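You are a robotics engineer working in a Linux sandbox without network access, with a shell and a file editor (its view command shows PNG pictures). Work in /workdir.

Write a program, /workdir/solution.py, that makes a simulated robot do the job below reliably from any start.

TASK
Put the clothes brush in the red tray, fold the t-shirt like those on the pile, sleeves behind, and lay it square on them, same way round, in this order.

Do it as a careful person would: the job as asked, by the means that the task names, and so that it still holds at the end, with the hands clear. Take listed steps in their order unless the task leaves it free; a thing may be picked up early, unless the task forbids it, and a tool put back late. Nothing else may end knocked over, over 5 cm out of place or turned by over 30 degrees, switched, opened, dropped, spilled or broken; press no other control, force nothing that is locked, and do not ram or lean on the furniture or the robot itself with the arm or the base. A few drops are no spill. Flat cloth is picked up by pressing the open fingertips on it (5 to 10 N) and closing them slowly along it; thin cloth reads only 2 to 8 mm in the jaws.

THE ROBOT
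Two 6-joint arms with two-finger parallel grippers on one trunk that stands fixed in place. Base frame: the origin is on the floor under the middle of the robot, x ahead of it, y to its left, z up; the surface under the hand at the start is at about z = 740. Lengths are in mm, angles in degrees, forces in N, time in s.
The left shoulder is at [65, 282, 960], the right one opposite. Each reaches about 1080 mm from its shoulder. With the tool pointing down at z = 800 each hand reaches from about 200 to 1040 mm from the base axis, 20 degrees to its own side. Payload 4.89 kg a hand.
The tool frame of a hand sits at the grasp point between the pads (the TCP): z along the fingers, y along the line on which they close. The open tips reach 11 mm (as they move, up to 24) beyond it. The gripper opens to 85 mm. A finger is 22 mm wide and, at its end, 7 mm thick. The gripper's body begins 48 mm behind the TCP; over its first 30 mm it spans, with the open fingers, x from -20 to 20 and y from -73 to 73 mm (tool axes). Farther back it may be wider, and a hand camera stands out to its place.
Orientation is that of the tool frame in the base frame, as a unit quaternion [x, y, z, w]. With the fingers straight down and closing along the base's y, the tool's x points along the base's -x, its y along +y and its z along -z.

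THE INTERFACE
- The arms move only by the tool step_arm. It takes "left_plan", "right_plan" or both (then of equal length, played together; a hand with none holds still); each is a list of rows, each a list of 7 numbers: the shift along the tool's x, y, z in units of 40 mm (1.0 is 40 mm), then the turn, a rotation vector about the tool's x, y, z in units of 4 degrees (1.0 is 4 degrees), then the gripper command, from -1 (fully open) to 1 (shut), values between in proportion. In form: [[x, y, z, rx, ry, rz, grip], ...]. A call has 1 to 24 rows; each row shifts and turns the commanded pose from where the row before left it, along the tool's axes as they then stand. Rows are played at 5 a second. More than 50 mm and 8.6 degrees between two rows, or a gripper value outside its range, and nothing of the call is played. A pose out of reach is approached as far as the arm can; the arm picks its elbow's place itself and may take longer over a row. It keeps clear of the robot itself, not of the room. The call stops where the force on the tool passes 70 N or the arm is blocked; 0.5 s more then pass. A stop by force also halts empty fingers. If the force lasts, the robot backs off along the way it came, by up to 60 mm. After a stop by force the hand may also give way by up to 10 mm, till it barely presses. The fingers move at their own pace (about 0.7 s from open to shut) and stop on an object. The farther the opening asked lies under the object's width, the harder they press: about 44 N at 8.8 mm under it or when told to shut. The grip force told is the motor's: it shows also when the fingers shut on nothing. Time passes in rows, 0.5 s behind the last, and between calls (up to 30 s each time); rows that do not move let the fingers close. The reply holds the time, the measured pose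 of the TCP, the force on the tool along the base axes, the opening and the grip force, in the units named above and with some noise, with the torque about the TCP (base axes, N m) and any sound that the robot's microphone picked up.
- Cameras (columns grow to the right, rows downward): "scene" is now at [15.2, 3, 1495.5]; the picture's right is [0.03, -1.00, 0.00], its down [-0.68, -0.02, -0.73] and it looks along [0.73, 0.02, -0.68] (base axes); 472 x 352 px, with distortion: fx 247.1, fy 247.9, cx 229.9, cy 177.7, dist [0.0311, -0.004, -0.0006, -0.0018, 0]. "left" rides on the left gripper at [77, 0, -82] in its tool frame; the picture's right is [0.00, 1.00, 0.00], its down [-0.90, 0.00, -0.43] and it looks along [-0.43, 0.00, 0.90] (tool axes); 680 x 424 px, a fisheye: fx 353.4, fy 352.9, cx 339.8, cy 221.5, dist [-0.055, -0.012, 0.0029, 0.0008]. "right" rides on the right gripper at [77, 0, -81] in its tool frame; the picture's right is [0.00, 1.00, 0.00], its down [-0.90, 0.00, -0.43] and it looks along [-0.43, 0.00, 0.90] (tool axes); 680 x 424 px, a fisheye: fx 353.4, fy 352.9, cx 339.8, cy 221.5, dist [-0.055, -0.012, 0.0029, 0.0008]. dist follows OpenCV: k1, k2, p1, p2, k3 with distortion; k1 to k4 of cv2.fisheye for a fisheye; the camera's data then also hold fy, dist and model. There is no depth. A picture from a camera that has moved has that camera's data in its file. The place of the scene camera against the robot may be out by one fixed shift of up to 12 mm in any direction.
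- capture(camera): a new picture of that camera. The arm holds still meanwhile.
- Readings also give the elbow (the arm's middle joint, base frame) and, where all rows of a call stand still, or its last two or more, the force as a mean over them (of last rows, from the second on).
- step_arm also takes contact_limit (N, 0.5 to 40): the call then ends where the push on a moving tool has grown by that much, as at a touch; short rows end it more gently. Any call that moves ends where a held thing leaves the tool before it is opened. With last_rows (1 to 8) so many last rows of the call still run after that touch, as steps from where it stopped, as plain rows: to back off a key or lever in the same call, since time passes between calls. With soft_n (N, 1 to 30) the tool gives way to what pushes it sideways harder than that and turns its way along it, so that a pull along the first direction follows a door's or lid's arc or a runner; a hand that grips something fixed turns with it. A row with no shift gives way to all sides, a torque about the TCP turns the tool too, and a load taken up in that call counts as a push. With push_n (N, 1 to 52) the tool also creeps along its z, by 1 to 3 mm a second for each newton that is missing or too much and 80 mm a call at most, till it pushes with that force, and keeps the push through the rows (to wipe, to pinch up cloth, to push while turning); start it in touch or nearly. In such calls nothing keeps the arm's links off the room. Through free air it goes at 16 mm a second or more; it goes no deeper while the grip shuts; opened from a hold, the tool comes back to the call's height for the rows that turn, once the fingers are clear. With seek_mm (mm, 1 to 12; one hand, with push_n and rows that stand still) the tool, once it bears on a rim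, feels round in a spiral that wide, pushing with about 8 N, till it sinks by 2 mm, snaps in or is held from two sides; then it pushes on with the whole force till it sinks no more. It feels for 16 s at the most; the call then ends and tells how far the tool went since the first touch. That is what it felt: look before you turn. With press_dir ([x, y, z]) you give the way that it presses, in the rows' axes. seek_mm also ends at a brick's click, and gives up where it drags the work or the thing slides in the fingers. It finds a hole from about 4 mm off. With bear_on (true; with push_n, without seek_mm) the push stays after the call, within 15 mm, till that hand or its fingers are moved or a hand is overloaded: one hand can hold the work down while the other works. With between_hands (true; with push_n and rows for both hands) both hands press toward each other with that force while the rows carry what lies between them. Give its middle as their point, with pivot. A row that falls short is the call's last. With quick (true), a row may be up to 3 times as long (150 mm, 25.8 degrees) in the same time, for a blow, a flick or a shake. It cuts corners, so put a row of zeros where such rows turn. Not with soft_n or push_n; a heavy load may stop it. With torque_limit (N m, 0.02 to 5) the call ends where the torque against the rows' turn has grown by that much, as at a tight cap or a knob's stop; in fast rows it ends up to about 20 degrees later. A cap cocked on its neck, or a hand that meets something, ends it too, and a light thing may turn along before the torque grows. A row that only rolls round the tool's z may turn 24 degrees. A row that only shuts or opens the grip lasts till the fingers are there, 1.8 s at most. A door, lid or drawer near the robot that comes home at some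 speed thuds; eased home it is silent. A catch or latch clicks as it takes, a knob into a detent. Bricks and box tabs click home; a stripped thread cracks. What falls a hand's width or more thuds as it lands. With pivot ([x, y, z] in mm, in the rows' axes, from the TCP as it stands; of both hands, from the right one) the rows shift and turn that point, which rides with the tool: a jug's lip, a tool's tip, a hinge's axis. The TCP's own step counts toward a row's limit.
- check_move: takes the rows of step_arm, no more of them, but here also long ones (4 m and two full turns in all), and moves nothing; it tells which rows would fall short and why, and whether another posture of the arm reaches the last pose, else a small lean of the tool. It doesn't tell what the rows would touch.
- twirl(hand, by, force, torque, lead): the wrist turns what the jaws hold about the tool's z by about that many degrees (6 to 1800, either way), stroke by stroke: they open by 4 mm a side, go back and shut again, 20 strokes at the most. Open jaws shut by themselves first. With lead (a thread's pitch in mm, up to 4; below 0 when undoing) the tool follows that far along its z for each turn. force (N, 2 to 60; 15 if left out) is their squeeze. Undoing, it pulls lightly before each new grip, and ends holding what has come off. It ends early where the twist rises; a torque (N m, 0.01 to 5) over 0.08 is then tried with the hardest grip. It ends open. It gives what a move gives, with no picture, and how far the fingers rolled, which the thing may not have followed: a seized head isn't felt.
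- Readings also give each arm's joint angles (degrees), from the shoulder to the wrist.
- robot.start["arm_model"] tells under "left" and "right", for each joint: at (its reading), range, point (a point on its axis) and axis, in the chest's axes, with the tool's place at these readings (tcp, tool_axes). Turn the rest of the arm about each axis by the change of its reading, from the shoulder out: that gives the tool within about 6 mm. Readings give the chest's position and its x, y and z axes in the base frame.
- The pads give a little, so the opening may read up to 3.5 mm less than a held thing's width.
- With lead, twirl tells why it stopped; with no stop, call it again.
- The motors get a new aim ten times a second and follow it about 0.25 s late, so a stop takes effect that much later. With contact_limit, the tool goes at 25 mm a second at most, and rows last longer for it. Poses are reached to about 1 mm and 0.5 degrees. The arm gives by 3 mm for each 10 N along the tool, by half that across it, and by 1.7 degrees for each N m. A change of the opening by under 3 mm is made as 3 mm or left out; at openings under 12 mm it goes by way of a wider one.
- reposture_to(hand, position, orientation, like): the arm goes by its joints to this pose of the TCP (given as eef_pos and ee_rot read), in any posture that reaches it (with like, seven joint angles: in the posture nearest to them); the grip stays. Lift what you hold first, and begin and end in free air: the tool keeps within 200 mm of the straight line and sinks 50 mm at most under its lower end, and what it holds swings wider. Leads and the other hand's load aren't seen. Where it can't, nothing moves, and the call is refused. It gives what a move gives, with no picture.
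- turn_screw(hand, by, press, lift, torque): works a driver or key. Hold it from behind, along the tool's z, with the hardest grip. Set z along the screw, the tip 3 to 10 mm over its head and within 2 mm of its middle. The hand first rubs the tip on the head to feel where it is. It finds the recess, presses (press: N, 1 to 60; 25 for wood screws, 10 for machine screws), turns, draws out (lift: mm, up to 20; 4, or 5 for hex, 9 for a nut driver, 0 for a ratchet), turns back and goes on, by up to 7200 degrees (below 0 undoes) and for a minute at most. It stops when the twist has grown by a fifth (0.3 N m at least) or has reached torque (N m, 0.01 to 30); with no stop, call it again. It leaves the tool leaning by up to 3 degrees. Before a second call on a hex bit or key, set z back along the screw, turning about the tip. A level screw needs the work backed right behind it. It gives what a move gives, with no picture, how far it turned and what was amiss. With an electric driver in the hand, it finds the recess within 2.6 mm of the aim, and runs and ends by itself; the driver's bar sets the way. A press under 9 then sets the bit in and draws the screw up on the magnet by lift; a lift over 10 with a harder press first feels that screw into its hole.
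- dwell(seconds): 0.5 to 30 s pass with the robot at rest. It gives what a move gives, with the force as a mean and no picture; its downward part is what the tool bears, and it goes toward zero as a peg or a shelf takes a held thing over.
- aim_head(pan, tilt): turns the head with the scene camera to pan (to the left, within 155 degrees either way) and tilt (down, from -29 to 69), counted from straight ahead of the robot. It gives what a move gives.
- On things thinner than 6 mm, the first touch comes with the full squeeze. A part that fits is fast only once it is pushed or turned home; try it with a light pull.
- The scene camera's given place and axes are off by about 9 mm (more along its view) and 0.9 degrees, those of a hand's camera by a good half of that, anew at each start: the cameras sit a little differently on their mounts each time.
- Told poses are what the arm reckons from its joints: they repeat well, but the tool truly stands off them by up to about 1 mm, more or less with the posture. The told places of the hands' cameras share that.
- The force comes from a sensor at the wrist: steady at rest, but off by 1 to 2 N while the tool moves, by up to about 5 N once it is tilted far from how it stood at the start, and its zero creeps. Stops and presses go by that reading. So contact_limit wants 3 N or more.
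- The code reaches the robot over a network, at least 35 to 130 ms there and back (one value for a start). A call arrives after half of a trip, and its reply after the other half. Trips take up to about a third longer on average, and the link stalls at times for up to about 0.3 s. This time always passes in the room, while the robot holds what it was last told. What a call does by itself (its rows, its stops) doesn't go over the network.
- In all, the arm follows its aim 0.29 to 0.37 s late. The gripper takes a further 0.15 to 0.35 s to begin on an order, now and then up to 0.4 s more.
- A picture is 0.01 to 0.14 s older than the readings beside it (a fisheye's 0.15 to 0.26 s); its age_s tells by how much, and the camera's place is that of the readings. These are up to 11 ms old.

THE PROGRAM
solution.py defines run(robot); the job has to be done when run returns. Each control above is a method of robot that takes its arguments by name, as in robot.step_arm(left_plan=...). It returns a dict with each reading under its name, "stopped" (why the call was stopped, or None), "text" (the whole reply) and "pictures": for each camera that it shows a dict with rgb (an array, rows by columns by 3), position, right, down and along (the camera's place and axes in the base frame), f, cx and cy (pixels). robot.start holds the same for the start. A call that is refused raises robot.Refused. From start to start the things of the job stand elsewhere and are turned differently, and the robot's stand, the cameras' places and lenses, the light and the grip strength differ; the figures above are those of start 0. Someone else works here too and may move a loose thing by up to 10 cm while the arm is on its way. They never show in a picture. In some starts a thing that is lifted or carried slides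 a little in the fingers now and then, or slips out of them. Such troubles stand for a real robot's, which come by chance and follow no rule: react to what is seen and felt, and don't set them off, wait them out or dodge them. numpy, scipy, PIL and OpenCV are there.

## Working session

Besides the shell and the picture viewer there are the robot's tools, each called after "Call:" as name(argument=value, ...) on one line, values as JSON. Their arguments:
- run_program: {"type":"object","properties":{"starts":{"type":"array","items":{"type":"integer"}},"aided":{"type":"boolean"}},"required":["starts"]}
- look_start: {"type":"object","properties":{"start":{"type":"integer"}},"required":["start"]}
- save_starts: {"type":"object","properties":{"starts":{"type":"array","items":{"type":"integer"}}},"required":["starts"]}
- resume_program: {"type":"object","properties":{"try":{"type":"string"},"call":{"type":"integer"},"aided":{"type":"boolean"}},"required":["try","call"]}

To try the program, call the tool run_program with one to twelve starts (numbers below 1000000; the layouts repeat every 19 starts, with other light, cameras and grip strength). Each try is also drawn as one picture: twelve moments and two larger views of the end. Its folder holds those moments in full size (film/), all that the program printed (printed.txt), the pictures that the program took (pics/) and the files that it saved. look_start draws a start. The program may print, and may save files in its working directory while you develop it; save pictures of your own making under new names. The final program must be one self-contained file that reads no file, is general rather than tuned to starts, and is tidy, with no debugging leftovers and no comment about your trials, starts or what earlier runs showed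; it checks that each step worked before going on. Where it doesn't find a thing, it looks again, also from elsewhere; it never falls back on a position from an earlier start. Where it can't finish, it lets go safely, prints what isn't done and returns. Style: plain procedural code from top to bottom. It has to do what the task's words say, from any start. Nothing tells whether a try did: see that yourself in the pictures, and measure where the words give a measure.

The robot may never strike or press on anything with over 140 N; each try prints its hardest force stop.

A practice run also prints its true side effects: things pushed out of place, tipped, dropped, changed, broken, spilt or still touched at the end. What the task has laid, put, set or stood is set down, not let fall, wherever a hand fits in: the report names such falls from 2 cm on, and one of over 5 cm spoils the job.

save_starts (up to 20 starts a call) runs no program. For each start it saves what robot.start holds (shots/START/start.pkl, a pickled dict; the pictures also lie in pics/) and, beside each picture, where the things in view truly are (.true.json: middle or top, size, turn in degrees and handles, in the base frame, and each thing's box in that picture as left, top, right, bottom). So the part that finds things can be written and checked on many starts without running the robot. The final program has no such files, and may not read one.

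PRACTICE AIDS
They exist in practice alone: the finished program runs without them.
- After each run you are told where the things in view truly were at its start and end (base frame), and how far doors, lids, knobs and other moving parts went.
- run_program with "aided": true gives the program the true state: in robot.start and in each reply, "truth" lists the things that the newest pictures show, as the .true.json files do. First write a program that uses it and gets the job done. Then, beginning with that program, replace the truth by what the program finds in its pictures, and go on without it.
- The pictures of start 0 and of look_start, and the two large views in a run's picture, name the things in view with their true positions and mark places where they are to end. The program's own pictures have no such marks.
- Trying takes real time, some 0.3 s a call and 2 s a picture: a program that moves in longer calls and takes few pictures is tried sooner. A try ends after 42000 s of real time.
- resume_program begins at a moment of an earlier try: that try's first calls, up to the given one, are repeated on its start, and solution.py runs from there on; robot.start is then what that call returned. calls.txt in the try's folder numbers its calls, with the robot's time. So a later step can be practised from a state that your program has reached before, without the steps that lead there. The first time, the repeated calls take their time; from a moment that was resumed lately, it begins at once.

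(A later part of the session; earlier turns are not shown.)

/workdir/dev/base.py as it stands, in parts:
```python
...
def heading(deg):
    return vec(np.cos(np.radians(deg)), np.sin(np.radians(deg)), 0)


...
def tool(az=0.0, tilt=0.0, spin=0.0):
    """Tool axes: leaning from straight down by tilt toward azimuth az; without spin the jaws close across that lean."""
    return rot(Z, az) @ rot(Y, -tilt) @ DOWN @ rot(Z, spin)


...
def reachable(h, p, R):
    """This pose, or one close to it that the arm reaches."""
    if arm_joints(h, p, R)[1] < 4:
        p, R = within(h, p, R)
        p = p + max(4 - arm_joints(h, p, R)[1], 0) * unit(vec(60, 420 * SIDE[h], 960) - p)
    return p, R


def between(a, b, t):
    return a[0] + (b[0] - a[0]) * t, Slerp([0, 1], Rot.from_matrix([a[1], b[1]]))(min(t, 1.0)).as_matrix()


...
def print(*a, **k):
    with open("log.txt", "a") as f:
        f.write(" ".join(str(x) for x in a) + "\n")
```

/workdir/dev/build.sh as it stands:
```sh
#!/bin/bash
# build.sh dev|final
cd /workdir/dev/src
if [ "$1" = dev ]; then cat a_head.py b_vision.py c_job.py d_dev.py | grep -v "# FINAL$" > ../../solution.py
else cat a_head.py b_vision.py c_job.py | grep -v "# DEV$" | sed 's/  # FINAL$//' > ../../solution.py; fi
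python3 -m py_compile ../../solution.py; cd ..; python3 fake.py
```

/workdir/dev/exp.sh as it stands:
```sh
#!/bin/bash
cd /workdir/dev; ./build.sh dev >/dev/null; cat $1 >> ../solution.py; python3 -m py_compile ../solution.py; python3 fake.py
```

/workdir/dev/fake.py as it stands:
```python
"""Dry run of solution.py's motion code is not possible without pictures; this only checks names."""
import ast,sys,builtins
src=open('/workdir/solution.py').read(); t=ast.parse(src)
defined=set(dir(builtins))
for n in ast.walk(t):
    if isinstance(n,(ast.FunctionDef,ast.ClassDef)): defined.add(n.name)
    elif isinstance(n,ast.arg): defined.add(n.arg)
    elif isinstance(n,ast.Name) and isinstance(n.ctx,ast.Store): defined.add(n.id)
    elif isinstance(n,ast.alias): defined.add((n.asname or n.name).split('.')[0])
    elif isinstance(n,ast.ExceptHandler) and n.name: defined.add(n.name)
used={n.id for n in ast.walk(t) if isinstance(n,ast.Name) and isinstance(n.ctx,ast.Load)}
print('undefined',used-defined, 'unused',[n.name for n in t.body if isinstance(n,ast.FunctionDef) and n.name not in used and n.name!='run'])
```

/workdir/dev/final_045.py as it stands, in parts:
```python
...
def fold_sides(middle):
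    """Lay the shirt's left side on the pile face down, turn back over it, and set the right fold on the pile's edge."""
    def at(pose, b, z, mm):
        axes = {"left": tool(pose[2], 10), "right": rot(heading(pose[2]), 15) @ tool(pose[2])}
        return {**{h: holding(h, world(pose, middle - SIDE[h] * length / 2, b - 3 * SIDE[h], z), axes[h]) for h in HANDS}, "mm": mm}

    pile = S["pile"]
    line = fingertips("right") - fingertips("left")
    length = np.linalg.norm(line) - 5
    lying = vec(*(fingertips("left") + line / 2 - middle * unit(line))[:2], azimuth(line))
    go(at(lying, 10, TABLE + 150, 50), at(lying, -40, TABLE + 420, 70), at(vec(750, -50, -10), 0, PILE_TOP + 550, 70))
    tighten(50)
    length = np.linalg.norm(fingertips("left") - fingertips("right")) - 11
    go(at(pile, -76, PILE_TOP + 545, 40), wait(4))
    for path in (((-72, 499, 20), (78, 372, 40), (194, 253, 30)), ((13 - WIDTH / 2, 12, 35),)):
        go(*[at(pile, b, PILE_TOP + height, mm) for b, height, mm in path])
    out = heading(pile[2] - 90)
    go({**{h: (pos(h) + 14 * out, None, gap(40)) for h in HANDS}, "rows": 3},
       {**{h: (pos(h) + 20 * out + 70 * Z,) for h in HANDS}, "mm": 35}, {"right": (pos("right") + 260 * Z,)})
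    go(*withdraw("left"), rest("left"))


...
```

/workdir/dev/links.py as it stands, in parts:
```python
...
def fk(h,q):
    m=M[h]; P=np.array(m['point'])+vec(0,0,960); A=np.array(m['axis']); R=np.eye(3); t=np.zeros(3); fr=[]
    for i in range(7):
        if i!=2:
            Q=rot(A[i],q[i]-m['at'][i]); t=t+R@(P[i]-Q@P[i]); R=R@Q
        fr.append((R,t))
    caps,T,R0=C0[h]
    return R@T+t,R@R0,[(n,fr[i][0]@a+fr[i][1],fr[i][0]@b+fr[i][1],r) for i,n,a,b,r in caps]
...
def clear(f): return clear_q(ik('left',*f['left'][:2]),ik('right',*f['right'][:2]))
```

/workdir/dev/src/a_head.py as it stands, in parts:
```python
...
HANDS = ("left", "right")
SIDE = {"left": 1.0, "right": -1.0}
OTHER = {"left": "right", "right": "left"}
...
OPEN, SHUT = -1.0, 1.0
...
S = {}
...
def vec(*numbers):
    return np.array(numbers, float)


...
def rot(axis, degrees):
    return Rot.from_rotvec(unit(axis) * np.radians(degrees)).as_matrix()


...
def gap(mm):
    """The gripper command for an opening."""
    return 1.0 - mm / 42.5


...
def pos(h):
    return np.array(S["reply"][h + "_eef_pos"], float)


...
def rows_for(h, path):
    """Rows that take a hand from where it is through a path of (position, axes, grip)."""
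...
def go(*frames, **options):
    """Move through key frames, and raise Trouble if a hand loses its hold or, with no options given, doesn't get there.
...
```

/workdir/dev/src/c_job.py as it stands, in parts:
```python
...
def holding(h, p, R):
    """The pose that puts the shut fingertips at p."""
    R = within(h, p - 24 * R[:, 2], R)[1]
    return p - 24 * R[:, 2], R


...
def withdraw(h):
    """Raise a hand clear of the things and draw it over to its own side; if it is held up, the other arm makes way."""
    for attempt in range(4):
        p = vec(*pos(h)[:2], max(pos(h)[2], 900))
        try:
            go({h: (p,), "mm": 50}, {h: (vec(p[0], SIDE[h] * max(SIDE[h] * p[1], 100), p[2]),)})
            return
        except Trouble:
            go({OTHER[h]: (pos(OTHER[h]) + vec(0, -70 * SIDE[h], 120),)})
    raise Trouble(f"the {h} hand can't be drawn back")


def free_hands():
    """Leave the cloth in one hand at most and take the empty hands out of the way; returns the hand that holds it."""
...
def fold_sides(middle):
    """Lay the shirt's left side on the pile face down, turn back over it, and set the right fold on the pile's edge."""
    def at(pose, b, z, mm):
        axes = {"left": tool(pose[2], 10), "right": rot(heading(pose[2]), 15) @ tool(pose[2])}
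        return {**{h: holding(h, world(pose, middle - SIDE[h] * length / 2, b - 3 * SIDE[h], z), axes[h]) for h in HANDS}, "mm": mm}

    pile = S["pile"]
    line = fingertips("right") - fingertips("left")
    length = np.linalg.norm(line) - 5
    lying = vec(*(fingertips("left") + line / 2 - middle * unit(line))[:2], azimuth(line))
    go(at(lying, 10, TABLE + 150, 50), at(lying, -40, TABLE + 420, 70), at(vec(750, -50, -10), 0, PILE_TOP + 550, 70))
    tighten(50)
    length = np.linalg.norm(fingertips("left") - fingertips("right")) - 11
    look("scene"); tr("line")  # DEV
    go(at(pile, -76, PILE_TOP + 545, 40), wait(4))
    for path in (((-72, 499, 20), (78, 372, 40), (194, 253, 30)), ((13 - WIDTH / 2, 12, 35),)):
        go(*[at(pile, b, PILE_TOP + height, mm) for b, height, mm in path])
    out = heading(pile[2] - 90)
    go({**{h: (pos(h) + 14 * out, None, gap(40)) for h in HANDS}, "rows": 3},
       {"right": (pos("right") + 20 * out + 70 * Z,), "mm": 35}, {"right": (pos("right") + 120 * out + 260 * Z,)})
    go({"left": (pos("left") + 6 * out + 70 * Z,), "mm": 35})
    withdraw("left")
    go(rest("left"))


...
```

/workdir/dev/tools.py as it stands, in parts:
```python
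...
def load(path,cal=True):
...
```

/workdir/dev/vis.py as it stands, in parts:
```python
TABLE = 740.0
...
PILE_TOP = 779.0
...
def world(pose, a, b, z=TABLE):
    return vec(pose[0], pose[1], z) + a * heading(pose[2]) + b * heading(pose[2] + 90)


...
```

```bash
cd /workdir/dev; python3 - <<'E'
import json,glob
seen={}
for f in sorted(glob.glob('/workdir/shots/*/pics/*scene*.true.json')):
    n=int(f.split('/')[3]); 
    d=json.load(open(f)); d=d if isinstance(d,list) else d.get('things',d)
    ps=[t for t in d if 'folded' in t['name']]
    seen.setdefault(n%19,[]).append((n,[ (t.get('centre') or t.get('middle') or t.get('top')) for t in ps][-1], [t.get('yaw') for t in ps][-1]))
for k in sorted(seen): print(k,seen[k])
E
grep -h -A12 "STEP fetch_pile" /workdir/runs/0[23]*/log.txt | grep "  pile" | cut -c1-40 | tail -70
```

```text
  pile [ 895.34982712 -388.23849681  -12
  pile [ 730.92823768 -227.15680834  -13
  pile [ 859.13278743 -341.00465093   -0
  pile [ 733.11878616 -283.29440281    0
  pile [ 917.5 -326.4   -4.9] [([922.0, 
  pile [ 731.3 -246.7   -5. ] [([736.0, 
  pile [ 895.6 -388.3  -12.6] [([899.0, 
  pile [ 736.  -222.1  -14.3] [([737.0, 
  pile [ 827.  -400.5   -3. ] [([831.0, 
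  pile [ 728.9 -231.3   -2.4] [([735.0, 
  pile [ 934.2 -339.4   17.4] [([938.0, 
  pile [ 733.6 -279.    16.1] [([738.0, 
  pile [ 929.3 -343.2  -12.6] [([932.0, 
  pile [ 733.  -203.3  -12.6] [([738.0, 
  pile [ 858.5 -338.1   -0.4] [([865.0, 
  pile [ 731.2 -255.8    0.6] [([740.0, 
  pile [ 912.2 -344.3   -6.4] [([918.0, 
  pile [ 732.2 -248.4   -6.4] [([737.0, 
  pile [ 904.5 -318.1   17.4] [([907.0, 
  pile [ 730.7 -268.7   16.2] [([737.0, 
  pile [ 922.1 -372.3   14.3] [([924.0, 
  pile [ 731.5 -293.6   13.1] [([735.0, 
  pile [ 941.4 -361.6   12.3] [([946.0, 
  pile [ 732.4 -274.3   11.1] [([738.0, 
  pile [ 899.5 -421.2    6.4] [([902.0, 
  pile [ 731.8 -270.3    4.7] [([738.0, 
  pile [ 850.4 -356.8   -7.5] [([856.0, 
  pile [ 732.2 -227.3   -7.8] [([737.0, 
  pile [ 878.6 -368.2    9.7] [([883.0, 
  pile [ 729.6 -275.1    9. ] [([735.0, 
  pile [ 864.9 -379.4    8.4] [([870.0, 
  pile [ 732.5 -262.3    7.7] [([738.0, 
  pile [ 896.9 -402.9   11.7] [([901.0, 
  pile [ 730.1 -264.6    9.2] [([739.0, 
  pile [ 923.8 -374.     7.7] [([926.0, 
  pile [ 730.5 -258.     6.3] [([735.0, 
  pile [ 854.5 -414.4   -9.2] [([860.0, 
  pile [ 734.1 -231.3   -9.6] [([739.0, 
  pile [ 897.6 -425.     5.4] [([902.0, 
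  pile [ 731.  -251.4    4.6] [([737.0, 
  pile [ 917.3 -373.3   -3.9] [([922.0, 
  pile [ 732.2 -244.9   -4. ] [([739.0, 
  pile [ 895.1 -391.1  -13.3] [([900.0, 
  pile [ 729.9 -215.4  -14.8] [([734.0, 
  pile [ 921.7 -370.3   14.5] [([925.0, 
  pile [ 732.6 -281.    12.9] [([739.0, 
  pile [ 931.5 -347.6  -11.4] [([932.0, 
  pile [ 732.  -214.4  -10.8] [([733.0, 
  pile [ 917.6 -370.3   -4. ] [([922.0, 
  pile [ 730.3 -234.3   -4. ] [([737.0, 
  pile [ 917.7 -327.8   -4.8] [([920.0, 
  pile [ 736.7 -226.4   -5.1] [([735.0, 
  pile [ 897.2 -418.1    5.4] [([902.0, 
  pile [ 733.8 -259.1    4.3] [([739.0, 
  pile [ 878.7 -367.8    9.8] [([883.0, 
  pile [ 731.4 -252.8    8.4] [([737.0, Traceback (most recent call last):
  File "<stdin>", line 7, in <module>
IndexError: list index out of range
```

```bash
cd /workdir/dev; cat > l2.py <<'E'
__name__='x'; exec(open('links.py').read()); P=builtins.print
import sys, itertools
def clear_q(ql,qr):
    t=np.linspace(0,1,25)[:,None]; best=[]
    for n,a,b,r in fk('left',ql)[2]:
        for k,c,d,s in fk('right',qr)[2]:
            thr=38 if 'elbow' in (n,k) else 21
            best.append((round(float(np.linalg.norm((a+(b-a)*t)[:,None]-(c+(d-c)*t)[None],axis=-1).min()-r-s-thr)),n,k))
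    return min(best)
def mk(tl,ll,tr_,lr,length=272,middle=-13):
    def at(pose,b,z):
        axes={"left":rot(heading(pose[2]),ll)@tool(pose[2],tl),"right":rot(heading(pose[2]),lr)@tool(pose[2],tr_)}
        return {h:reachable(h,*holding(h,world(pose,middle-SIDE[h]*length/2,b-3*SIDE[h],z),axes[h])) for h in HANDS}
    return at
def keys(pile,at):
    return [at(vec(790,65,-4),10,TABLE+150),at(vec(750,-50,-10),0,PILE_TOP+550)]+[at(pile,b,PILE_TOP+z) for b,z in ((-76,545),(0,435),(78,372),(194,253),(130,205),(80,168),(30,130),(-10,100),(-50,70),(-90,41),(-129,12),(-143,12))]
if sys.argv[-1]=='grid':
  for args in [(10,0,10,15),(10,-12,10,15),(10,-24,10,15),(0,0,10,15),(0,-12,10,15),(0,-12,18,15),(0,-24,10,15),(10,-12,10,22),(10,0,14,22),(0,-12,18,24),(10,-24,14,22)]:
    for pile in ((733,-284,16.5),(730,-215,-15)):
        c=[clear(f) for f in keys(vec(*pile),mk(*args))]
        P(args,pile,[x[0] for x in c],min(c),flush=True)
  at=mk(10,0,10,15)
  for f in keys(vec(733,-284,16.5),at): P([(f[h][0].round(),f[h][1][:,2].round(2)) for h in HANDS])
E
python3 l2.py grid
```

```text
(10, 0, 10, 15) (733, -284, 16.5) [86, 73, 22, 7, 25, 55, 35, 19, 6, 20, 43, 60, 89, 110] (6, 'w2', 'fore')
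(10, 0, 10, 15) (730, -215, -15) [86, 73, 69, 84, 89, 101, 94, 89, 84, 80, 76, 73, 70, 69] (69, 'cam', 'elbow')
(10, -12, 10, 15) (733, -284, 16.5) [100, 83, 37, 11, 27, 81, 67, 62, 58, 48, 39, 65, 86, 98] (11, 'cam', 'elbow')
(10, -12, 10, 15) (730, -215, -15) [100, 83, 87, 101, 105, 105, 105, 105, 105, 101, 97, 93, 90, 89] (83, 'grip', 'w2')
(10, -24, 10, 15) (733, -284, 16.5) [105, 95, 49, 16, 25, 104, 89, 78, 72, 70, 71, 73, 86, 96] (16, 'cam', 'elbow')
(10, -24, 10, 15) (730, -215, -15) [105, 95, 104, 109, 109, 109, 109, 109, 109, 109, 109, 109, 109, 109] (95, 'grip', 'cam')
(0, 0, 10, 15) (733, -284, 16.5) [60, 79, 48, 15, 33, 23, 20, 19, 22, 36, 58, 81, 102, 115] (15, 'cam', 'elbow')
(0, 0, 10, 15) (730, -215, -15) [60, 79, 82, 94, 54, 68, 61, 55, 48, 44, 39, 34, 30, 29] (29, 'w2', 'w2')
(0, -12, 10, 15) (733, -284, 16.5) [84, 89, 51, 20, 40, 51, 45, 42, 39, 38, 50, 84, 105, 115] (20, 'cam', 'elbow')
(0, -12, 10, 15) (730, -215, -15) [84, 89, 101, 98, 89, 89, 89, 89, 83, 78, 73, 69, 63, 62] (62, 'w2', 'w2')
(0, -12, 18, 15) (733, -284, 16.5) [69, 71, 52, 37, 22, 25, 19, 15, 12, 10, 21, 50, 80, 94] (10, 'w3', 'w2')
(0, -12, 18, 15) (730, -215, -15) [69, 71, 98, 70, 63, 76, 69, 63, 57, 52, 47, 42, 38, 36] (36, 'grip', 'w2')
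(0, -24, 10, 15) (733, -284, 16.5) [90, 87, 55, 27, 39, 85, 80, 76, 73, 70, 68, 66, 105, 110] (27, 'cam', 'elbow')
(0, -24, 10, 15) (730, -215, -15) [90, 87, 110, 94, 94, 94, 94, 94, 94, 94, 94, 94, 94, 93] (87, 'grip', 'cam')
(10, -12, 10, 22) (733, -284, 16.5) [107, 96, 41, -1, 21, 85, 67, 59, 55, 55, 54, 53, 75, 88] (-1, 'cam', 'elbow')
(10, -12, 10, 22) (730, -215, -15) [107, 96, 93, 107, 107, 107, 107, 107, 107, 107, 107, 105, 101, 100] (93, 'cam', 'elbow')
(10, 0, 14, 22) (733, -284, 16.5) [92, 86, 29, -2, 47, 56, 53, 38, 24, 36, 58, 60, 90, 111] (-2, 'cam', 'elbow')
(10, 0, 14, 22) (730, -215, -15) [92, 86, 65, 89, 86, 96, 92, 86, 80, 76, 72, 67, 64, 63] (63, 'grip', 'w2')
(0, -12, 18, 24) (733, -284, 16.5) [79, 90, 46, 26, 42, 46, 41, 37, 34, 31, 42, 68, 98, 107] (26, 'cam', 'elbow')
(0, -12, 18, 24) (730, -215, -15) [79, 90, 108, 88, 79, 79, 79, 79, 79, 75, 69, 64, 58, 57] (57, 'grip', 'w2')
(10, -24, 14, 22) (733, -284, 16.5) [106, 98, 45, 7, 49, 101, 97, 88, 80, 76, 74, 74, 87, 98] (7, 'cam', 'elbow')
(10, -24, 14, 22) (730, -215, -15) [106, 98, 100, 106, 106, 106, 106, 106, 106, 106, 106, 106, 106, 106] (98, 'grip', 'cam')
[(array([638.,  83., 914.]), array([ 0.17, -0.01, -0.98])), (array([908.,  63., 912.]), array([ 0.25,  0.27, -0.93]))]
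[(array([ 597.,  -25., 1352.]), array([ 0.25, -0.1 , -0.96])), (array([ 857.,  -78., 1346.]), array([ 0.59,  0.38, -0.71]))]
[(array([ 596., -385., 1329.]), array([ 0.67, -0.71, -0.22])), (array([ 860., -327., 1344.]), array([ 0.47,  0.34, -0.82]))]
[(array([ 580., -320., 1233.]), array([ 0.46, -0.37, -0.81])), (array([ 846., -254., 1236.]), array([ 0.19,  0.31, -0.93]))]
[(array([ 562., -252., 1174.]), array([ 0.27, -0.09, -0.96])), (array([ 826., -178., 1174.]), array([ 0.09,  0.29, -0.95]))]
[(array([ 532., -144., 1056.]), array([ 0.17,  0.05, -0.98])), (array([ 793.,  -67., 1055.]), array([ 0.09,  0.29, -0.95]))]
[(array([ 550., -206., 1008.]), array([ 0.17,  0.05, -0.98])), (array([ 811., -129., 1007.]), array([ 0.09,  0.29, -0.95]))]
[(array([ 564., -254.,  971.]), array([ 0.17,  0.05, -0.98])), (array([ 825., -177.,  970.]), array([ 0.09,  0.29, -0.95]))]
[(array([ 578., -302.,  933.]), array([ 0.17,  0.05, -0.98])), (array([ 839., -224.,  932.]), array([ 0.09,  0.29, -0.95]))]
[(array([ 588., -338.,  902.]), array([ 0.23, -0.03, -0.97])), (array([ 851., -263.,  902.]), array([ 0.09,  0.29, -0.95]))]
[(array([ 598., -374.,  872.]), array([ 0.3 , -0.15, -0.94])), (array([ 862., -301.,  872.]), array([ 0.09,  0.29, -0.95]))]
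[(array([ 607., -409.,  841.]), array([ 0.38, -0.28, -0.88])), (array([ 873., -340.,  843.]), array([ 0.09,  0.29, -0.95]))]
[(array([ 616., -442.,  809.]), array([ 0.49, -0.45, -0.75])), (array([ 884., -377.,  814.]), array([ 0.09,  0.29, -0.95]))]
[(array([ 619., -453.,  807.]), array([ 0.54, -0.54, -0.65])), (array([ 888., -390.,  814.]), array([ 0.09,  0.29, -0.95]))]
```

```bash
cd /workdir/dev; cat > l3.py <<'E'
exec(open('l2.py').read())
def dense(pile,at):
    pts=[(-76,545),(-72,499),(-36,467),(0,435),(40,403),(78,372),(136,312),(194,253),(130,205),(80,168),(30,130),(-10,100),(-50,70),(-90,41),(-129,12),(-143,12)]
    a=at(vec(750,-50,-10),0,PILE_TOP+550); b=at(pile,-76,PILE_TOP+545)
    mid=[{h:reachable(h,*between(a[h],b[h],t)) for h in HANDS} for t in (0,.33,.66)]
    return mid+[at(pile,b,PILE_TOP+z) for b,z in pts]
for args in [(10,0,0,15,244,-27),(4,-22,10,15),(4,-22,14,15),(4,-22,14,12),(0,-20,12,12),(5,-20,15,15)]:
    for pile in ((733,-284,16.5),(732,-300,13),(733,-260,17),(733,-260,0),(730,-215,-15)):
        c=[clear(f) for f in dense(vec(*pile),mk(*args))]
        P(args,pile,[x[0] for x in c],min(c),flush=True)
E
python3 l3.py
```

```text
(10, 0, 0, 15, 244, -27) (733, -284, 16.5) [76, 73, 68, 36, 19, 23, 14, 16, -1, 31, 41, 26, 19, 8, 22, 45, 50, 79, 100] (-1, 'cam', 'elbow')
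(10, 0, 0, 15, 244, -27) (732, -300, 13) [76, 77, 77, 29, 14, 14, 16, 1, 2, 34, 45, 30, 26, 17, 31, 49, 54, 87, 105] (1, 'cam', 'elbow')
(10, 0, 0, 15, 244, -27) (733, -260, 17) [76, 69, 60, 44, 28, 29, 30, 15, 16, 38, 47, 30, 25, 13, 11, 35, 50, 62, 70] (11, 'w3', 'fore')
(10, 0, 0, 15, 244, -27) (733, -260, 0) [76, 82, 83, 38, 28, 15, 17, 34, 32, 66, 90, 77, 67, 64, 66, 66, 65, 79, 77] (15, 'cam', 'elbow')
(10, 0, 0, 15, 244, -27) (730, -215, -15) [76, 85, 96, 76, 64, 69, 83, 90, 91, 94, 91, 94, 94, 94, 92, 89, 86, 83, 82] (64, 'cam', 'elbow')
(4, -22, 10, 15) (733, -284, 16.5) [86, 73, 61, 51, 43, 32, 21, 10, 33, 79, 88, 84, 81, 79, 78, 76, 82, 96, 104] (10, 'cam', 'elbow')
(4, -22, 10, 15) (732, -300, 13) [86, 76, 66, 53, 31, 20, 22, 11, 37, 84, 90, 86, 83, 80, 78, 77, 83, 106, 116] (11, 'cam', 'elbow')
(4, -22, 10, 15) (733, -260, 17) [86, 69, 50, 50, 46, 36, 25, 23, 31, 78, 89, 85, 82, 80, 78, 77, 76, 91, 92] (23, 'cam', 'elbow')
(4, -22, 10, 15) (733, -260, 0) [86, 84, 79, 61, 37, 41, 43, 56, 80, 99, 99, 99, 96, 92, 89, 87, 84, 82, 81] (37, 'cam', 'elbow')
(4, -22, 10, 15) (730, -215, -15) [86, 93, 101, 111, 97, 101, 99, 99, 99, 99, 99, 99, 99, 99, 99, 99, 99, 97, 96] (86, 'grip', 'cam')
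(4, -22, 14, 15) (733, -284, 16.5) [83, 68, 59, 52, 43, 33, 22, 41, 61, 68, 72, 67, 65, 62, 61, 59, 65, 91, 106] (22, 'cam', 'elbow')
(4, -22, 14, 15) (732, -300, 13) [83, 72, 68, 39, 31, 21, 8, 42, 65, 69, 74, 69, 66, 64, 62, 60, 65, 97, 111] (8, 'cam', 'elbow')
(4, -22, 14, 15) (733, -260, 17) [83, 65, 52, 58, 47, 36, 26, 39, 60, 69, 73, 68, 66, 63, 61, 60, 59, 76, 86] (26, 'cam', 'elbow')
(4, -22, 14, 15) (733, -260, 0) [83, 78, 75, 61, 37, 41, 56, 77, 81, 87, 92, 86, 81, 76, 73, 70, 67, 65, 65] (37, 'cam', 'elbow')
(4, -22, 14, 15) (730, -215, -15) [83, 89, 97, 109, 95, 98, 92, 92, 92, 92, 92, 92, 92, 92, 92, 91, 86, 82, 80] (80, 'grip', 'w2')
(4, -22, 14, 12) (733, -284, 16.5) [76, 58, 51, 59, 50, 39, 27, 44, 58, 62, 66, 62, 58, 56, 54, 53, 58, 85, 100] (27, 'cam', 'elbow')
(4, -22, 14, 12) (732, -300, 13) [76, 63, 60, 46, 38, 26, 11, 44, 60, 64, 68, 63, 60, 57, 55, 54, 59, 91, 106] (11, 'cam', 'elbow')
(4, -22, 14, 12) (733, -260, 17) [76, 55, 44, 52, 53, 41, 29, 42, 59, 63, 67, 63, 60, 57, 55, 53, 53, 69, 80] (29, 'cam', 'elbow')
(4, -22, 14, 12) (733, -260, 0) [76, 69, 67, 61, 36, 39, 52, 71, 75, 80, 86, 80, 75, 70, 67, 64, 62, 59, 58] (36, 'cam', 'elbow')
(4, -22, 14, 12) (730, -215, -15) [76, 79, 87, 100, 88, 97, 90, 91, 91, 91, 91, 91, 91, 91, 89, 84, 80, 76, 74] (74, 'grip', 'w2')
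(0, -20, 12, 12) (733, -284, 16.5) [83, 63, 53, 61, 52, 43, 29, 33, 50, 55, 59, 54, 50, 46, 44, 42, 55, 92, 106] (29, 'cam', 'elbow')
(0, -20, 12, 12) (732, -300, 13) [83, 67, 63, 48, 40, 29, 16, 33, 52, 57, 62, 56, 52, 48, 45, 43, 63, 98, 109] (16, 'cam', 'elbow')
(0, -20, 12, 12) (733, -260, 17) [83, 60, 47, 53, 55, 46, 33, 33, 52, 56, 61, 56, 52, 48, 45, 43, 41, 74, 86] (33, 'cam', 'elbow')
(0, -20, 12, 12) (733, -260, 0) [83, 73, 70, 65, 38, 42, 57, 66, 70, 76, 82, 75, 70, 65, 61, 57, 54, 51, 50] (38, 'cam', 'elbow')
(0, -20, 12, 12) (730, -215, -15) [83, 85, 92, 105, 92, 102, 90, 87, 87, 87, 87, 87, 87, 87, 85, 80, 76, 71, 70] (70, 'grip', 'w2')
(5, -20, 15, 15) (733, -284, 16.5) [81, 65, 57, 57, 34, 24, 12, 45, 58, 61, 65, 61, 58, 56, 55, 53, 59, 89, 104] (12, 'cam', 'elbow')
(5, -20, 15, 15) (732, -300, 13) [81, 68, 64, 46, 22, 11, 15, 46, 60, 63, 67, 63, 60, 58, 56, 54, 65, 95, 110] (11, 'cam', 'elbow')
(5, -20, 15, 15) (733, -260, 17) [81, 62, 50, 55, 38, 27, 30, 46, 59, 62, 67, 62, 59, 57, 55, 54, 53, 75, 84] (27, 'cam', 'elbow')
(5, -20, 15, 15) (733, -260, 0) [81, 76, 77, 52, 40, 31, 59, 71, 74, 80, 87, 80, 75, 70, 67, 63, 61, 59, 58] (31, 'cam', 'elbow')
(5, -20, 15, 15) (730, -215, -15) [81, 86, 95, 108, 95, 97, 91, 91, 91, 91, 91, 91, 91, 91, 89, 85, 80, 75, 74] (74, 'grip', 'w2')
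```

```bash
cd /workdir/dev; cat > l4.py <<'E'
exec(open('l2.py').read())
def sweep(now,frames,n=5):
    out=[]
    for f in frames:
        goal={h:(f[h][0], f[h][1] if len(f[h])>1 else now[h][1]) if h in f else now[h] for h in HANDS}
        c=[]
        for t in np.arange(1,n+1)/n:
            row={h:reachable(h,*between(now[h],goal[h],t)) for h in HANDS}; c.append(clear(row))
        out.append(min(c)); now=row
    return out
for args in [(4,-22,13,12),(10,0,0,15)]:
  at=mk(*args)
  for pile in ((733,-284,16.5),(733,-255,17),(733,-260,0),(730,-215,-15)):
    pile=vec(*pile); e=at(pile,-143,PILE_TOP+12); out=heading(pile[2]-90); L,R=e['left'][0],e['right'][0]
    up={'left':(L+6*out+70*Z,),'right':(R+6*out+70*Z,)}
    wd=[{'left':(vec(L[0],L[1],900),)},{'left':(vec(L[0],-150,900),)},{'left':(vec(L[0],100,900),)}]
    for name,mv in (('up260',(R+260*Z,)),('out',(R+200*out+70*Z-60*X,)),('park',(vec(820,-640,950),tool(0,20))),('park2',(vec(860,-560,950),tool(0,30))),('stay',(R+70*Z,))):
        P(args,pile,name,sweep(e,[up,{'right':mv}]+wd),flush=True)
E
python3 l4.py
```

```text
(4, -22, 13, 12) [ 733.  -284.    16.5] up260 [(89, 'w3', 'elbow'), (103, 'w3', 'elbow'), (112, 'w3', 'elbow'), (126, 'w3', 'elbow'), (310, 'cam', 'upper')]
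(4, -22, 13, 12) [ 733.  -284.    16.5] out [(89, 'w3', 'elbow'), (89, 'w3', 'elbow'), (80, 'w3', 'elbow'), (119, 'w2', 'elbow'), (311, 'cam', 'upper')]
(4, -22, 13, 12) [ 733.  -284.    16.5] park [(89, 'w3', 'elbow'), (100, 'grip', 'cam'), (158, 'grip', 'w2'), (195, 'w3', 'elbow'), (335, 'cam', 'upper')]
(4, -22, 13, 12) [ 733.  -284.    16.5] park2 [(89, 'w3', 'elbow'), (90, 'grip', 'w2'), (88, 'grip', 'w2'), (131, 'grip', 'w2'), (332, 'cam', 'upper')]
(4, -22, 13, 12) [ 733.  -284.    16.5] stay [(89, 'w3', 'elbow'), (90, 'w3', 'elbow'), (76, 'w3', 'elbow'), (94, 'w3', 'elbow'), (293, 'cam', 'elbow')]
(4, -22, 13, 12) [ 733. -255.   17.] up260 [(85, 'grip', 'w2'), (96, 'w2', 'w2'), (110, 'w3', 'elbow'), (121, 'w3', 'elbow'), (290, 'w2', 'elbow')]
(4, -22, 13, 12) [ 733. -255.   17.] out [(85, 'grip', 'w2'), (83, 'w3', 'elbow'), (75, 'w3', 'elbow'), (109, 'w3', 'elbow'), (303, 'cam', 'upper')]
(4, -22, 13, 12) [ 733. -255.   17.] park [(85, 'grip', 'w2'), (85, 'grip', 'w2'), (162, 'grip', 'w2'), (191, 'w3', 'elbow'), (333, 'cam', 'upper')]
(4, -22, 13, 12) [ 733. -255.   17.] park2 [(85, 'grip', 'w2'), (74, 'grip', 'w2'), (90, 'grip', 'w2'), (135, 'grip', 'w2'), (330, 'cam', 'upper')]
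(4, -22, 13, 12) [ 733. -255.   17.] stay [(85, 'grip', 'w2'), (82, 'grip', 'w2'), (74, 'w3', 'elbow'), (87, 'w3', 'elbow'), (272, 'w2', 'elbow')]
(4, -22, 13, 12) [ 733. -260.    0.] up260 [(62, 'w3', 'w2'), (65, 'w2', 'w2'), (122, 'w2', 'cam'), (151, 'w2', 'cam'), (309, 'w3', 'elbow')]
(4, -22, 13, 12) [ 733. -260.    0.] out [(62, 'w3', 'w2'), (76, 'grip', 'w2'), (151, 'w3', 'elbow'), (176, 'w3', 'elbow'), (315, 'cam', 'upper')]
(4, -22, 13, 12) [ 733. -260.    0.] park [(62, 'w3', 'w2'), (79, 'w3', 'w2'), (161, 'w3', 'elbow'), (183, 'w3', 'elbow'), (317, 'cam', 'upper')]
(4, -22, 13, 12) [ 733. -260.    0.] park2 [(62, 'w3', 'w2'), (67, 'w3', 'w2'), (106, 'grip', 'w2'), (149, 'grip', 'w2'), (313, 'cam', 'upper')]
(4, -22, 13, 12) [ 733. -260.    0.] stay [(62, 'w3', 'w2'), (58, 'w3', 'w2'), (56, 'grip', 'w2'), (87, 'grip', 'w2'), (282, 'w3', 'elbow')]
(4, -22, 13, 12) [ 730. -215.  -15.] up260 [(77, 'grip', 'w2'), (87, 'w2', 'w2'), (121, 'w2', 'cam'), (146, 'w2', 'cam'), (289, 'grip', 'cam')]
(4, -22, 13, 12) [ 730. -215.  -15.] out [(77, 'grip', 'w2'), (96, 'grip', 'w2'), (195, 'grip', 'cam'), (229, 'grip', 'w2'), (322, 'cam', 'upper')]
(4, -22, 13, 12) [ 730. -215.  -15.] park [(77, 'grip', 'w2'), (113, 'grip', 'w2'), (201, 'w3', 'elbow'), (216, 'cam', 'upper'), (315, 'cam', 'upper')]
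(4, -22, 13, 12) [ 730. -215.  -15.] park2 [(77, 'grip', 'w2'), (99, 'grip', 'w2'), (183, 'w3', 'elbow'), (201, 'w3', 'elbow'), (312, 'cam', 'upper')]
(4, -22, 13, 12) [ 730. -215.  -15.] stay [(77, 'grip', 'w2'), (74, 'grip', 'w2'), (72, 'grip', 'w2'), (98, 'grip', 'w2'), (250, 'grip', 'cam')]
(10, 0, 0, 15) [ 733.  -284.    16.5] up260 [(21, 'w3', 'elbow'), (9, 'w3', 'elbow'), (35, 'w3', 'elbow'), (55, 'w3', 'elbow'), (275, 'cam', 'upper')]
(10, 0, 0, 15) [ 733.  -284.    16.5] out [(21, 'w3', 'elbow'), (22, 'w3', 'elbow'), (12, 'w2', 'elbow'), (60, 'w2', 'elbow'), (278, 'cam', 'upper')]
(10, 0, 0, 15) [ 733.  -284.    16.5] park [(21, 'w3', 'elbow'), (67, 'w3', 'elbow'), (137, 'w3', 'upper'), (158, 'w3', 'upper'), (321, 'cam', 'upper')]
(10, 0, 0, 15) [ 733.  -284.    16.5] park2 [(21, 'w3', 'elbow'), (67, 'w3', 'elbow'), (103, 'grip', 'w2'), (140, 'grip', 'w2'), (320, 'cam', 'upper')]
(10, 0, 0, 15) [ 733.  -284.    16.5] stay [(21, 'w3', 'elbow'), (21, 'w3', 'elbow'), (2, 'w3', 'elbow'), (27, 'w3', 'elbow'), (253, 'cam', 'elbow')]
(10, 0, 0, 15) [ 733. -255.   17.] up260 [(-9, 'w3', 'elbow'), (-22, 'w3', 'elbow'), (12, 'w3', 'elbow'), (24, 'w3', 'elbow'), (228, 'w2', 'elbow')]
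(10, 0, 0, 15) [ 733. -255.   17.] out [(-9, 'w3', 'elbow'), (-10, 'w3', 'elbow'), (-13, 'w2', 'elbow'), (31, 'w2', 'elbow'), (267, 'cam', 'upper')]
(10, 0, 0, 15) [ 733. -255.   17.] park [(-9, 'w3', 'elbow'), (39, 'w3', 'elbow'), (134, 'w3', 'elbow'), (157, 'w3', 'elbow'), (319, 'cam', 'upper')]
(10, 0, 0, 15) [ 733. -255.   17.] park2 [(-9, 'w3', 'elbow'), (40, 'w3', 'elbow'), (97, 'grip', 'w2'), (138, 'grip', 'w2'), (317, 'cam', 'upper')]
(10, 0, 0, 15) [ 733. -255.   17.] stay [(-9, 'w3', 'elbow'), (-8, 'w3', 'elbow'), (-23, 'w3', 'elbow'), (-7, 'w3', 'elbow'), (214, 'w2', 'elbow')]
(10, 0, 0, 15) [ 733. -260.    0.] up260 [(22, 'w3', 'elbow'), (35, 'w3', 'elbow'), (34, 'w3', 'elbow'), (38, 'w3', 'elbow'), (201, 'w3', 'elbow')]
(10, 0, 0, 15) [ 733. -260.    0.] out [(22, 'w3', 'elbow'), (29, 'w3', 'elbow'), (46, 'w3', 'elbow'), (72, 'w3', 'elbow'), (278, 'w3', 'elbow')]
(10, 0, 0, 15) [ 733. -260.    0.] park [(22, 'w3', 'elbow'), (45, 'w3', 'elbow'), (97, 'w3', 'elbow'), (113, 'w3', 'elbow'), (286, 'w3', 'elbow')]
(10, 0, 0, 15) [ 733. -260.    0.] park2 [(22, 'w3', 'elbow'), (46, 'w3', 'elbow'), (90, 'w3', 'elbow'), (100, 'w3', 'elbow'), (261, 'w3', 'elbow')]
(10, 0, 0, 15) [ 733. -260.    0.] stay [(22, 'w3', 'elbow'), (23, 'w3', 'elbow'), (11, 'w3', 'elbow'), (17, 'w3', 'elbow'), (194, 'w3', 'elbow')]
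(10, 0, 0, 15) [ 730. -215.  -15.] up260 [(73, 'w3', 'elbow'), (88, 'w3', 'elbow'), (110, 'w3', 'elbow'), (115, 'w3', 'elbow'), (207, 'w3', 'elbow')]
(10, 0, 0, 15) [ 730. -215.  -15.] out [(73, 'w3', 'elbow'), (90, 'w3', 'elbow'), (136, 'w3', 'elbow'), (150, 'w3', 'elbow'), (270, 'w3', 'elbow')]
(10, 0, 0, 15) [ 730. -215.  -15.] park [(73, 'w3', 'elbow'), (84, 'w3', 'elbow'), (105, 'w3', 'elbow'), (122, 'w3', 'elbow'), (253, 'w3', 'elbow')]
(10, 0, 0, 15) [ 730. -215.  -15.] park2 [(73, 'w3', 'elbow'), (83, 'w3', 'elbow'), (92, 'w3', 'elbow'), (105, 'w3', 'elbow'), (228, 'w3', 'elbow')]
(10, 0, 0, 15) [ 730. -215.  -15.] stay [(73, 'w3', 'elbow'), (72, 'w3', 'elbow'), (64, 'w3', 'elbow'), (72, 'w3', 'elbow'), (182, 'w3', 'elbow')]
```

```bash
cd /workdir/dev; python3 - <<'E'
p='src/c_job.py'; s=open(p).read()
s=s.replace('''            go({OTHER[h]: (pos(OTHER[h]) + vec(0, -70 * SIDE[h], 120),)})
''','''            go({OTHER[h]: (vec(820, -640 * SIDE[h], max(pos(OTHER[h])[2], 950)), tool(0, 20))})
''')
s=s.replace('''        axes = {"left": tool(pose[2], 10), "right": rot(heading(pose[2]), 15) @ tool(pose[2])}
''','''        axes = {"left": rot(heading(pose[2]), -22) @ tool(pose[2], 4), "right": rot(heading(pose[2]), 12) @ tool(pose[2], 13)}
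''')
s=s.replace('''    """Lay the shirt's left side on the pile face down, turn back over it, and set the right fold on the pile's edge."""
''','''    """Lay the shirt's left side on the pile face down, turn back over it, and set the right fold on the pile's edge.

    The hands lean so that the left wrist passes under the right forearm.
    """
''')
s=s.replace('''       {"right": (pos("right") + 20 * out + 70 * Z,), "mm": 35}, {"right": (pos("right") + 120 * out + 260 * Z,)})
    go({"left": (pos("left") + 6 * out + 70 * Z,), "mm": 35})
''','''       {**{h: (pos(h) + 20 * out + 70 * Z,) for h in HANDS}, "mm": 35}, {"right": (pos("right") + 260 * Z,)})
''')
open(p,'w').write(s)
E
cat > x8.py <<'E'


def margin(pile, length=272, middle=-13):
    def at(pose, b, z):
        axes = {"left": rot(heading(pose[2]), -22) @ tool(pose[2], 4), "right": rot(heading(pose[2]), 12) @ tool(pose[2], 13)}
        return {h: reachable(h, *holding(h, world(pose, middle - SIDE[h] * length / 2, b - 3 * SIDE[h], z), axes[h])) for h in HANDS}
    keys = [at(vec(790, 65, -4), 10, TABLE + 300), at(vec(750, -50, -10), 0, PILE_TOP + 550)] + [at(pile, b, PILE_TOP + z) for b, z in ((-76, 545), (-72, 499), (-36, 467), (0, 435), (40, 403), (78, 372), (194, 253), (100, 183), (30, 130), (-50, 70), (-129, 12), (-143, 12))]
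    last = keys[-1]
    keys += [{h: reachable(h, last[h][0] + 35 * k * Z, last[h][1]) for h in HANDS} for k in (1, 2)]
    keys += [{"left": keys[-1]["left"], "right": reachable("right", last["right"][0] + k * Z, last["right"][1])} for k in (160, 260)]
    keys += [{"right": keys[-1]["right"], "left": reachable("left", vec(last["left"][0][0], y, 900), keys[-1]["left"][1])} for y in (last["left"][0][1], -200, 100)]
    try:
        text = S["robot"].check_move(**{h + "_plan": rows_for(h, [(*k[h], OPEN) for k in keys]) for h in HANDS})["text"]
    except S["robot"].Refused as e:
        text = f"refused {e}"
    log("MARGIN", pile, length, text.replace("\n", " | ")[:420])


def run(robot):
    S.update(robot=robot, reply=robot.start, grip={h: SHUT for h in HANDS}, mount={}, pile=vec(733, -271, 16.5))
    out = heading(S["pile"][2] - 90)
    try:
        go({**{h: (pos(h) + 14 * out, None, gap(40)) for h in HANDS}, "rows": 3},
           {**{h: (pos(h) + 20 * out + 70 * Z,) for h in HANDS}, "mm": 35}, {"right": (pos("right") + 260 * Z,)})
    except Trouble as t:
        print("trouble", t)
    say("blocked")
    try:
        print("holder", free_hands())
    except Trouble as t:
        print("trouble", t)
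    say("freed")
    for length in (272, 235):
        for pile in ((733, -271, 16.5), (732, -284, 16.2), (740, -295, 19), (720, -295, 19), (726, -294, 13), (735, -310, 16), (739, -285, 9), (735, -310, 5), (733, -255, 17), (733, -250, 0), (730, -205, -18), (730, -260, -18)):
            margin(vec(*pile), length)
E
./exp.sh x8.py; diff final_045.py <(cd src; cat a_head.py b_vision.py c_job.py | grep -v "# DEV$" | sed 's/  # FINAL$//')
```

```text
undefined set() unused []
886a887,899
> def pinch_both(spots, least):
>     """Pinch till both hands hold cloth at least this thick; a hand that doesn't tries again nearer to the other."""
>     inward = unit(spots["right"][0] - spots["left"][0])
>     hands = HANDS
>     for shift in (0, 8, 16):
>         pinch({h: (spots[h][0] + shift * SIDE[h] * inward, *spots[h][1:]) for h in hands})
>         hands = [h for h in HANDS if opening(h) < least]
>         if not hands:
>             return
>         unpinch(*hands)
>     raise Trouble("not all layers are in the hands")
> 
> 
916,918c929,937
<     """Frames that raise a hand clear of the things and draw it over to its own side, under the other arm."""
<     p = vec(*pos(h)[:2], max(pos(h)[2], 900))
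<     return {h: (p,)}, {h: (vec(p[0], SIDE[h] * max(SIDE[h] * p[1], 100), p[2]),)}
---
>     """Raise a hand clear of the things and draw it over to its own side; if it is held up, the other arm makes way."""
>     for attempt in range(4):
>         p = vec(*pos(h)[:2], max(pos(h)[2], 900))
>         try:
>             go({h: (p,), "mm": 50}, {h: (vec(p[0], SIDE[h] * max(SIDE[h] * p[1], 100), p[2]),)})
>             return
>         except Trouble:
>             go({OTHER[h]: (vec(820, -640 * SIDE[h], max(pos(OTHER[h])[2], 950)), tool(0, 20))})
>     raise Trouble(f"the {h} hand can't be drawn back")
924c943
<     holder = "right" if holds("right") else "left" if holds("left") else None
---
>     holder = "right" if holds("right") else "left"
926,930c945,950
<         if h == holder:
<             go(*withdraw(h))
<         else:
<             go({h: (None, None, gap(50)), "rows": 3}, *withdraw(h), rest(h))
<     return holder
---
>         if h != holder or not holds(h):
>             go({h: (None, None, gap(50)), "rows": 3})
>         withdraw(h)
>         if not holds(h):
>             go(rest(h))
>     return holder if holds(holder) else None
1065,1066c1085
<             if not pinch({h: (spots[h], turns[h]) for h in HANDS}):
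<                 raise Trouble("the side seams aren't in the hands")
---
>             pinch_both({h: (spots[h], turns[h]) for h in HANDS}, 1.2)
1133,1141c1152
<     spots = {"left": (ends["left"], az, 22), "right": (ends["right"], az)}
<     hands = HANDS
<     for attempt in range(3):
<         pinch({h: spots[h] for h in hands})
<         hands = [h for h in HANDS if opening(h) < 4.2]
<         if not hands:
<             return
<         unpinch(*hands)
<     raise Trouble("not all layers are in the hands")
---
>     pinch_both({"left": (ends["left"], az, 22), "right": (ends["right"], az)}, 4.2)
1145c1156,1159
<     """Lay the shirt's left side on the pile face down, turn back over it, and set the right fold on the pile's edge."""
---
>     """Lay the shirt's left side on the pile face down, turn back over it, and set the right fold on the pile's edge.
> 
>     The hands lean so that the left wrist passes under the right forearm.
>     """
1147c1161
<         axes = {"left": tool(pose[2], 10), "right": rot(heading(pose[2]), 15) @ tool(pose[2])}
---
>         axes = {"left": rot(heading(pose[2]), -22) @ tool(pose[2], 4), "right": rot(heading(pose[2]), 12) @ tool(pose[2], 13)}
1163c1177,1178
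<     go(*withdraw("left"), rest("left"))
---
>     withdraw("left")
>     go(rest("left"))
```

Call:
resume_program(try="045_start214", call=127)

```text
start 214: the program ran to its end; ended at 268 s after 34 calls; force stops 0; side effects: tee caddy was pushed out of place; tee pile was pushed out of place; picture: runs/048_start214/film.png
truly, at the start (base frame, mm): clothes brush middle [922.0, -325.0, 795.0], turned -57.0 degrees; tee caddy top [836.0, 445.0, 744.0], turned -97.0 degrees; teal t-shirt middle [847.0, -29.0, 784.0], its own corners (two of the hem, then the upper outer ends) [[855.0, -122.0, 743.0], [829.0, -18.0, 742.0], [972.0, -109.0, 752.0], [788.0, -97.0, 741.0]], the middle of its top edge [879.0, 81.0, 744.0], 12% lying open
truly, at the end (base frame, mm): clothes brush middle [739.0, 902.0, 760.0], turned -84.0 degrees; tee caddy top [739.0, 881.0, 744.0], turned -80.0 degrees; teal t-shirt middle [724.0, -287.0, 791.0], its own corners (two of the hem, then the upper outer ends) [[857.0, -244.0, 781.0], [872.0, -311.0, 781.0], [767.0, -242.0, 799.0], [766.0, -297.0, 780.0]], the middle of its top edge [895.0, -219.0, 781.0], 30% lying open; folded teal t-shirt middle [739.0, -273.0, 769.0], turned -73.0 degrees; folded teal t-shirt middle [732.0, -270.0, 750.0], turned -75.0 degrees
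trouble a hand fell short
holder None
```

```bash
cd /workdir/runs; cut -c1-400 048*/log.txt; cd ../dev; ./build.sh final; grep -h "^  pile" ../runs/0[23]*/log.txt >/dev/null; for d in ../runs/03[0-9]*; do n=${d##*start}; echo "$((n%19)) $(grep -m1 '^  pile' $d/log.txt | cut -c1-34)"; done | sort -n | uniq -w3
```

```text
   rows 8 quick True clock 250.7 miss 192 
>> trouble a hand fell short
[blocked] clock 250.7 | l [612.0, -452.7, 862.0] F [-0.3, -0.1, 0.1] o 39.5 | r [895.2, -385.1, 885.6] F [0.1, -0.3, -0.9] o 40.5 
   rows 3 quick False clock 253.6 miss 0 
   rows 7 quick True clock 254.5 miss 554 
   rows 3 quick True clock 256.1 miss 2 
   rows 7 quick True clock 259.3 miss 2 
   rows 4 quick True clock 260.9 miss 1 
   rows 3 quick False clock 262.5 miss 1 
   rows 2 quick False clock 263.6 miss 0 
   rows 3 quick True clock 265.1 miss 2 
>> holder None
[freed] clock 265.1 | l [560.7, 520.2, 1079.1] F [-0.4, -0.6, 0.1] o 85.1 | r [559.8, -480.0, 1081.6] F [0.6, -0.3, -0.1] o 85.1 
MARGIN [ 733.  -271.    16.5] 272 every row is in reach
MARGIN [ 732.  -284.    16.2] 272 every row is in reach
MARGIN [ 740. -295.   19.] 272 every row is in reach
MARGIN [ 720. -295.   19.] 272 every row is in reach
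MARGIN [ 726. -294.   13.] 272 every row is in reach
MARGIN [ 735. -310.   16.] 272 every row is in reach
MARGIN [ 739. -285.    9.] 272 every row is in reach
MARGIN [ 735. -310.    5.] 272 every row is in reach
MARGIN [ 733. -255.   17.] 272 every row is in reach
MARGIN [ 733. -250.    0.] 272 every row is in reach
MARGIN [ 730. -205.  -18.] 272 every row is in reach
MARGIN [ 730. -260.  -18.] 272 every row is in reach
MARGIN [ 733.  -271.    16.5] 235 every row is in reach
MARGIN [ 732.  -284.    16.2] 235 every row is in reach
MARGIN [ 740. -295.   19.] 235 every row is in reach
MARGIN [ 720. -295.   19.] 235 every row is in reach
MARGIN [ 726. -294.   13.] 235 every row is in reach
MARGIN [ 735. -310.   16.] 235 every row is in reach
MARGIN [ 739. -285.    9.] 235 every row is in reach
MARGIN [ 735. -310.    5.] 235 every row is in reach
MARGIN [ 733. -255.   17.] 235 every row is in reach
MARGIN [ 733. -250.    0.] 235 every row is in reach
MARGIN [ 730. -205.  -18.] 235 every row is in reach
MARGIN [ 730. -260.  -18.] 235 every row is in reach
undefined set() unused []
0   pile [ 916.7 -371.1   -4.4] [([9
1   pile [ 912.2 -342.6   -6.7] [([9
2 
2   pile [ 915.3 -326.7   -5.1] [([9
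3   pile [ 892.8 -389.8  -12.8] [([8
6 
6   pile [ 927.8 -341.5  -12.9] [([9
7 
7   pile [ 895.6 -422.2    5.4] [([9
8 
8   pile [ 858.7 -341.2    0.5] [([8
9 
9   pile [ 851.  -356.5   -7.5] [([8
10 
11 
12   pile [ 919.4 -370.5   14.5] [([9
13   pile [ 865.8 -379.7    8.6] [([8
14   pile [ 895.  -402.4   11.8] [([9
15   pile [ 944.4 -362.   -16.6] [([9
16   pile [ 940.8 -361.4   12.1] [([9
17   pile [ 921.5 -373.9    7.7] [([9
18   pile [ 854.1 -414.3   -9.3] [([8grep: ../runs/037_start101/log.txt: No such file or directory
grep: ../runs/037_start102/log.txt: No such file or directory
grep: ../runs/037_start103/log.txt: No such file or directory
grep: ../runs/037_start104/log.txt: No such file or directory
grep: ../runs/037_start105/log.txt: No such file or directory
grep: ../runs/037_start106/log.txt: No such file or directory
```

```bash
cd /workdir; cp solution.py dev/final_049.py; grep -n "DEV\|log(\|say(\|tr(" solution.py | head; wc -l solution.py; awk 'length>135' solution.py | wc -l
```

```text
403:    redness = np.log((pic["smooth"][..., 0] + 0.01) / (pic["smooth"][..., 1] + 0.01))
698:    light = inner * np.log(sample(pic["hsv"][2], uv, 0.0) + 0.02)
1281 solution.py
0
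```

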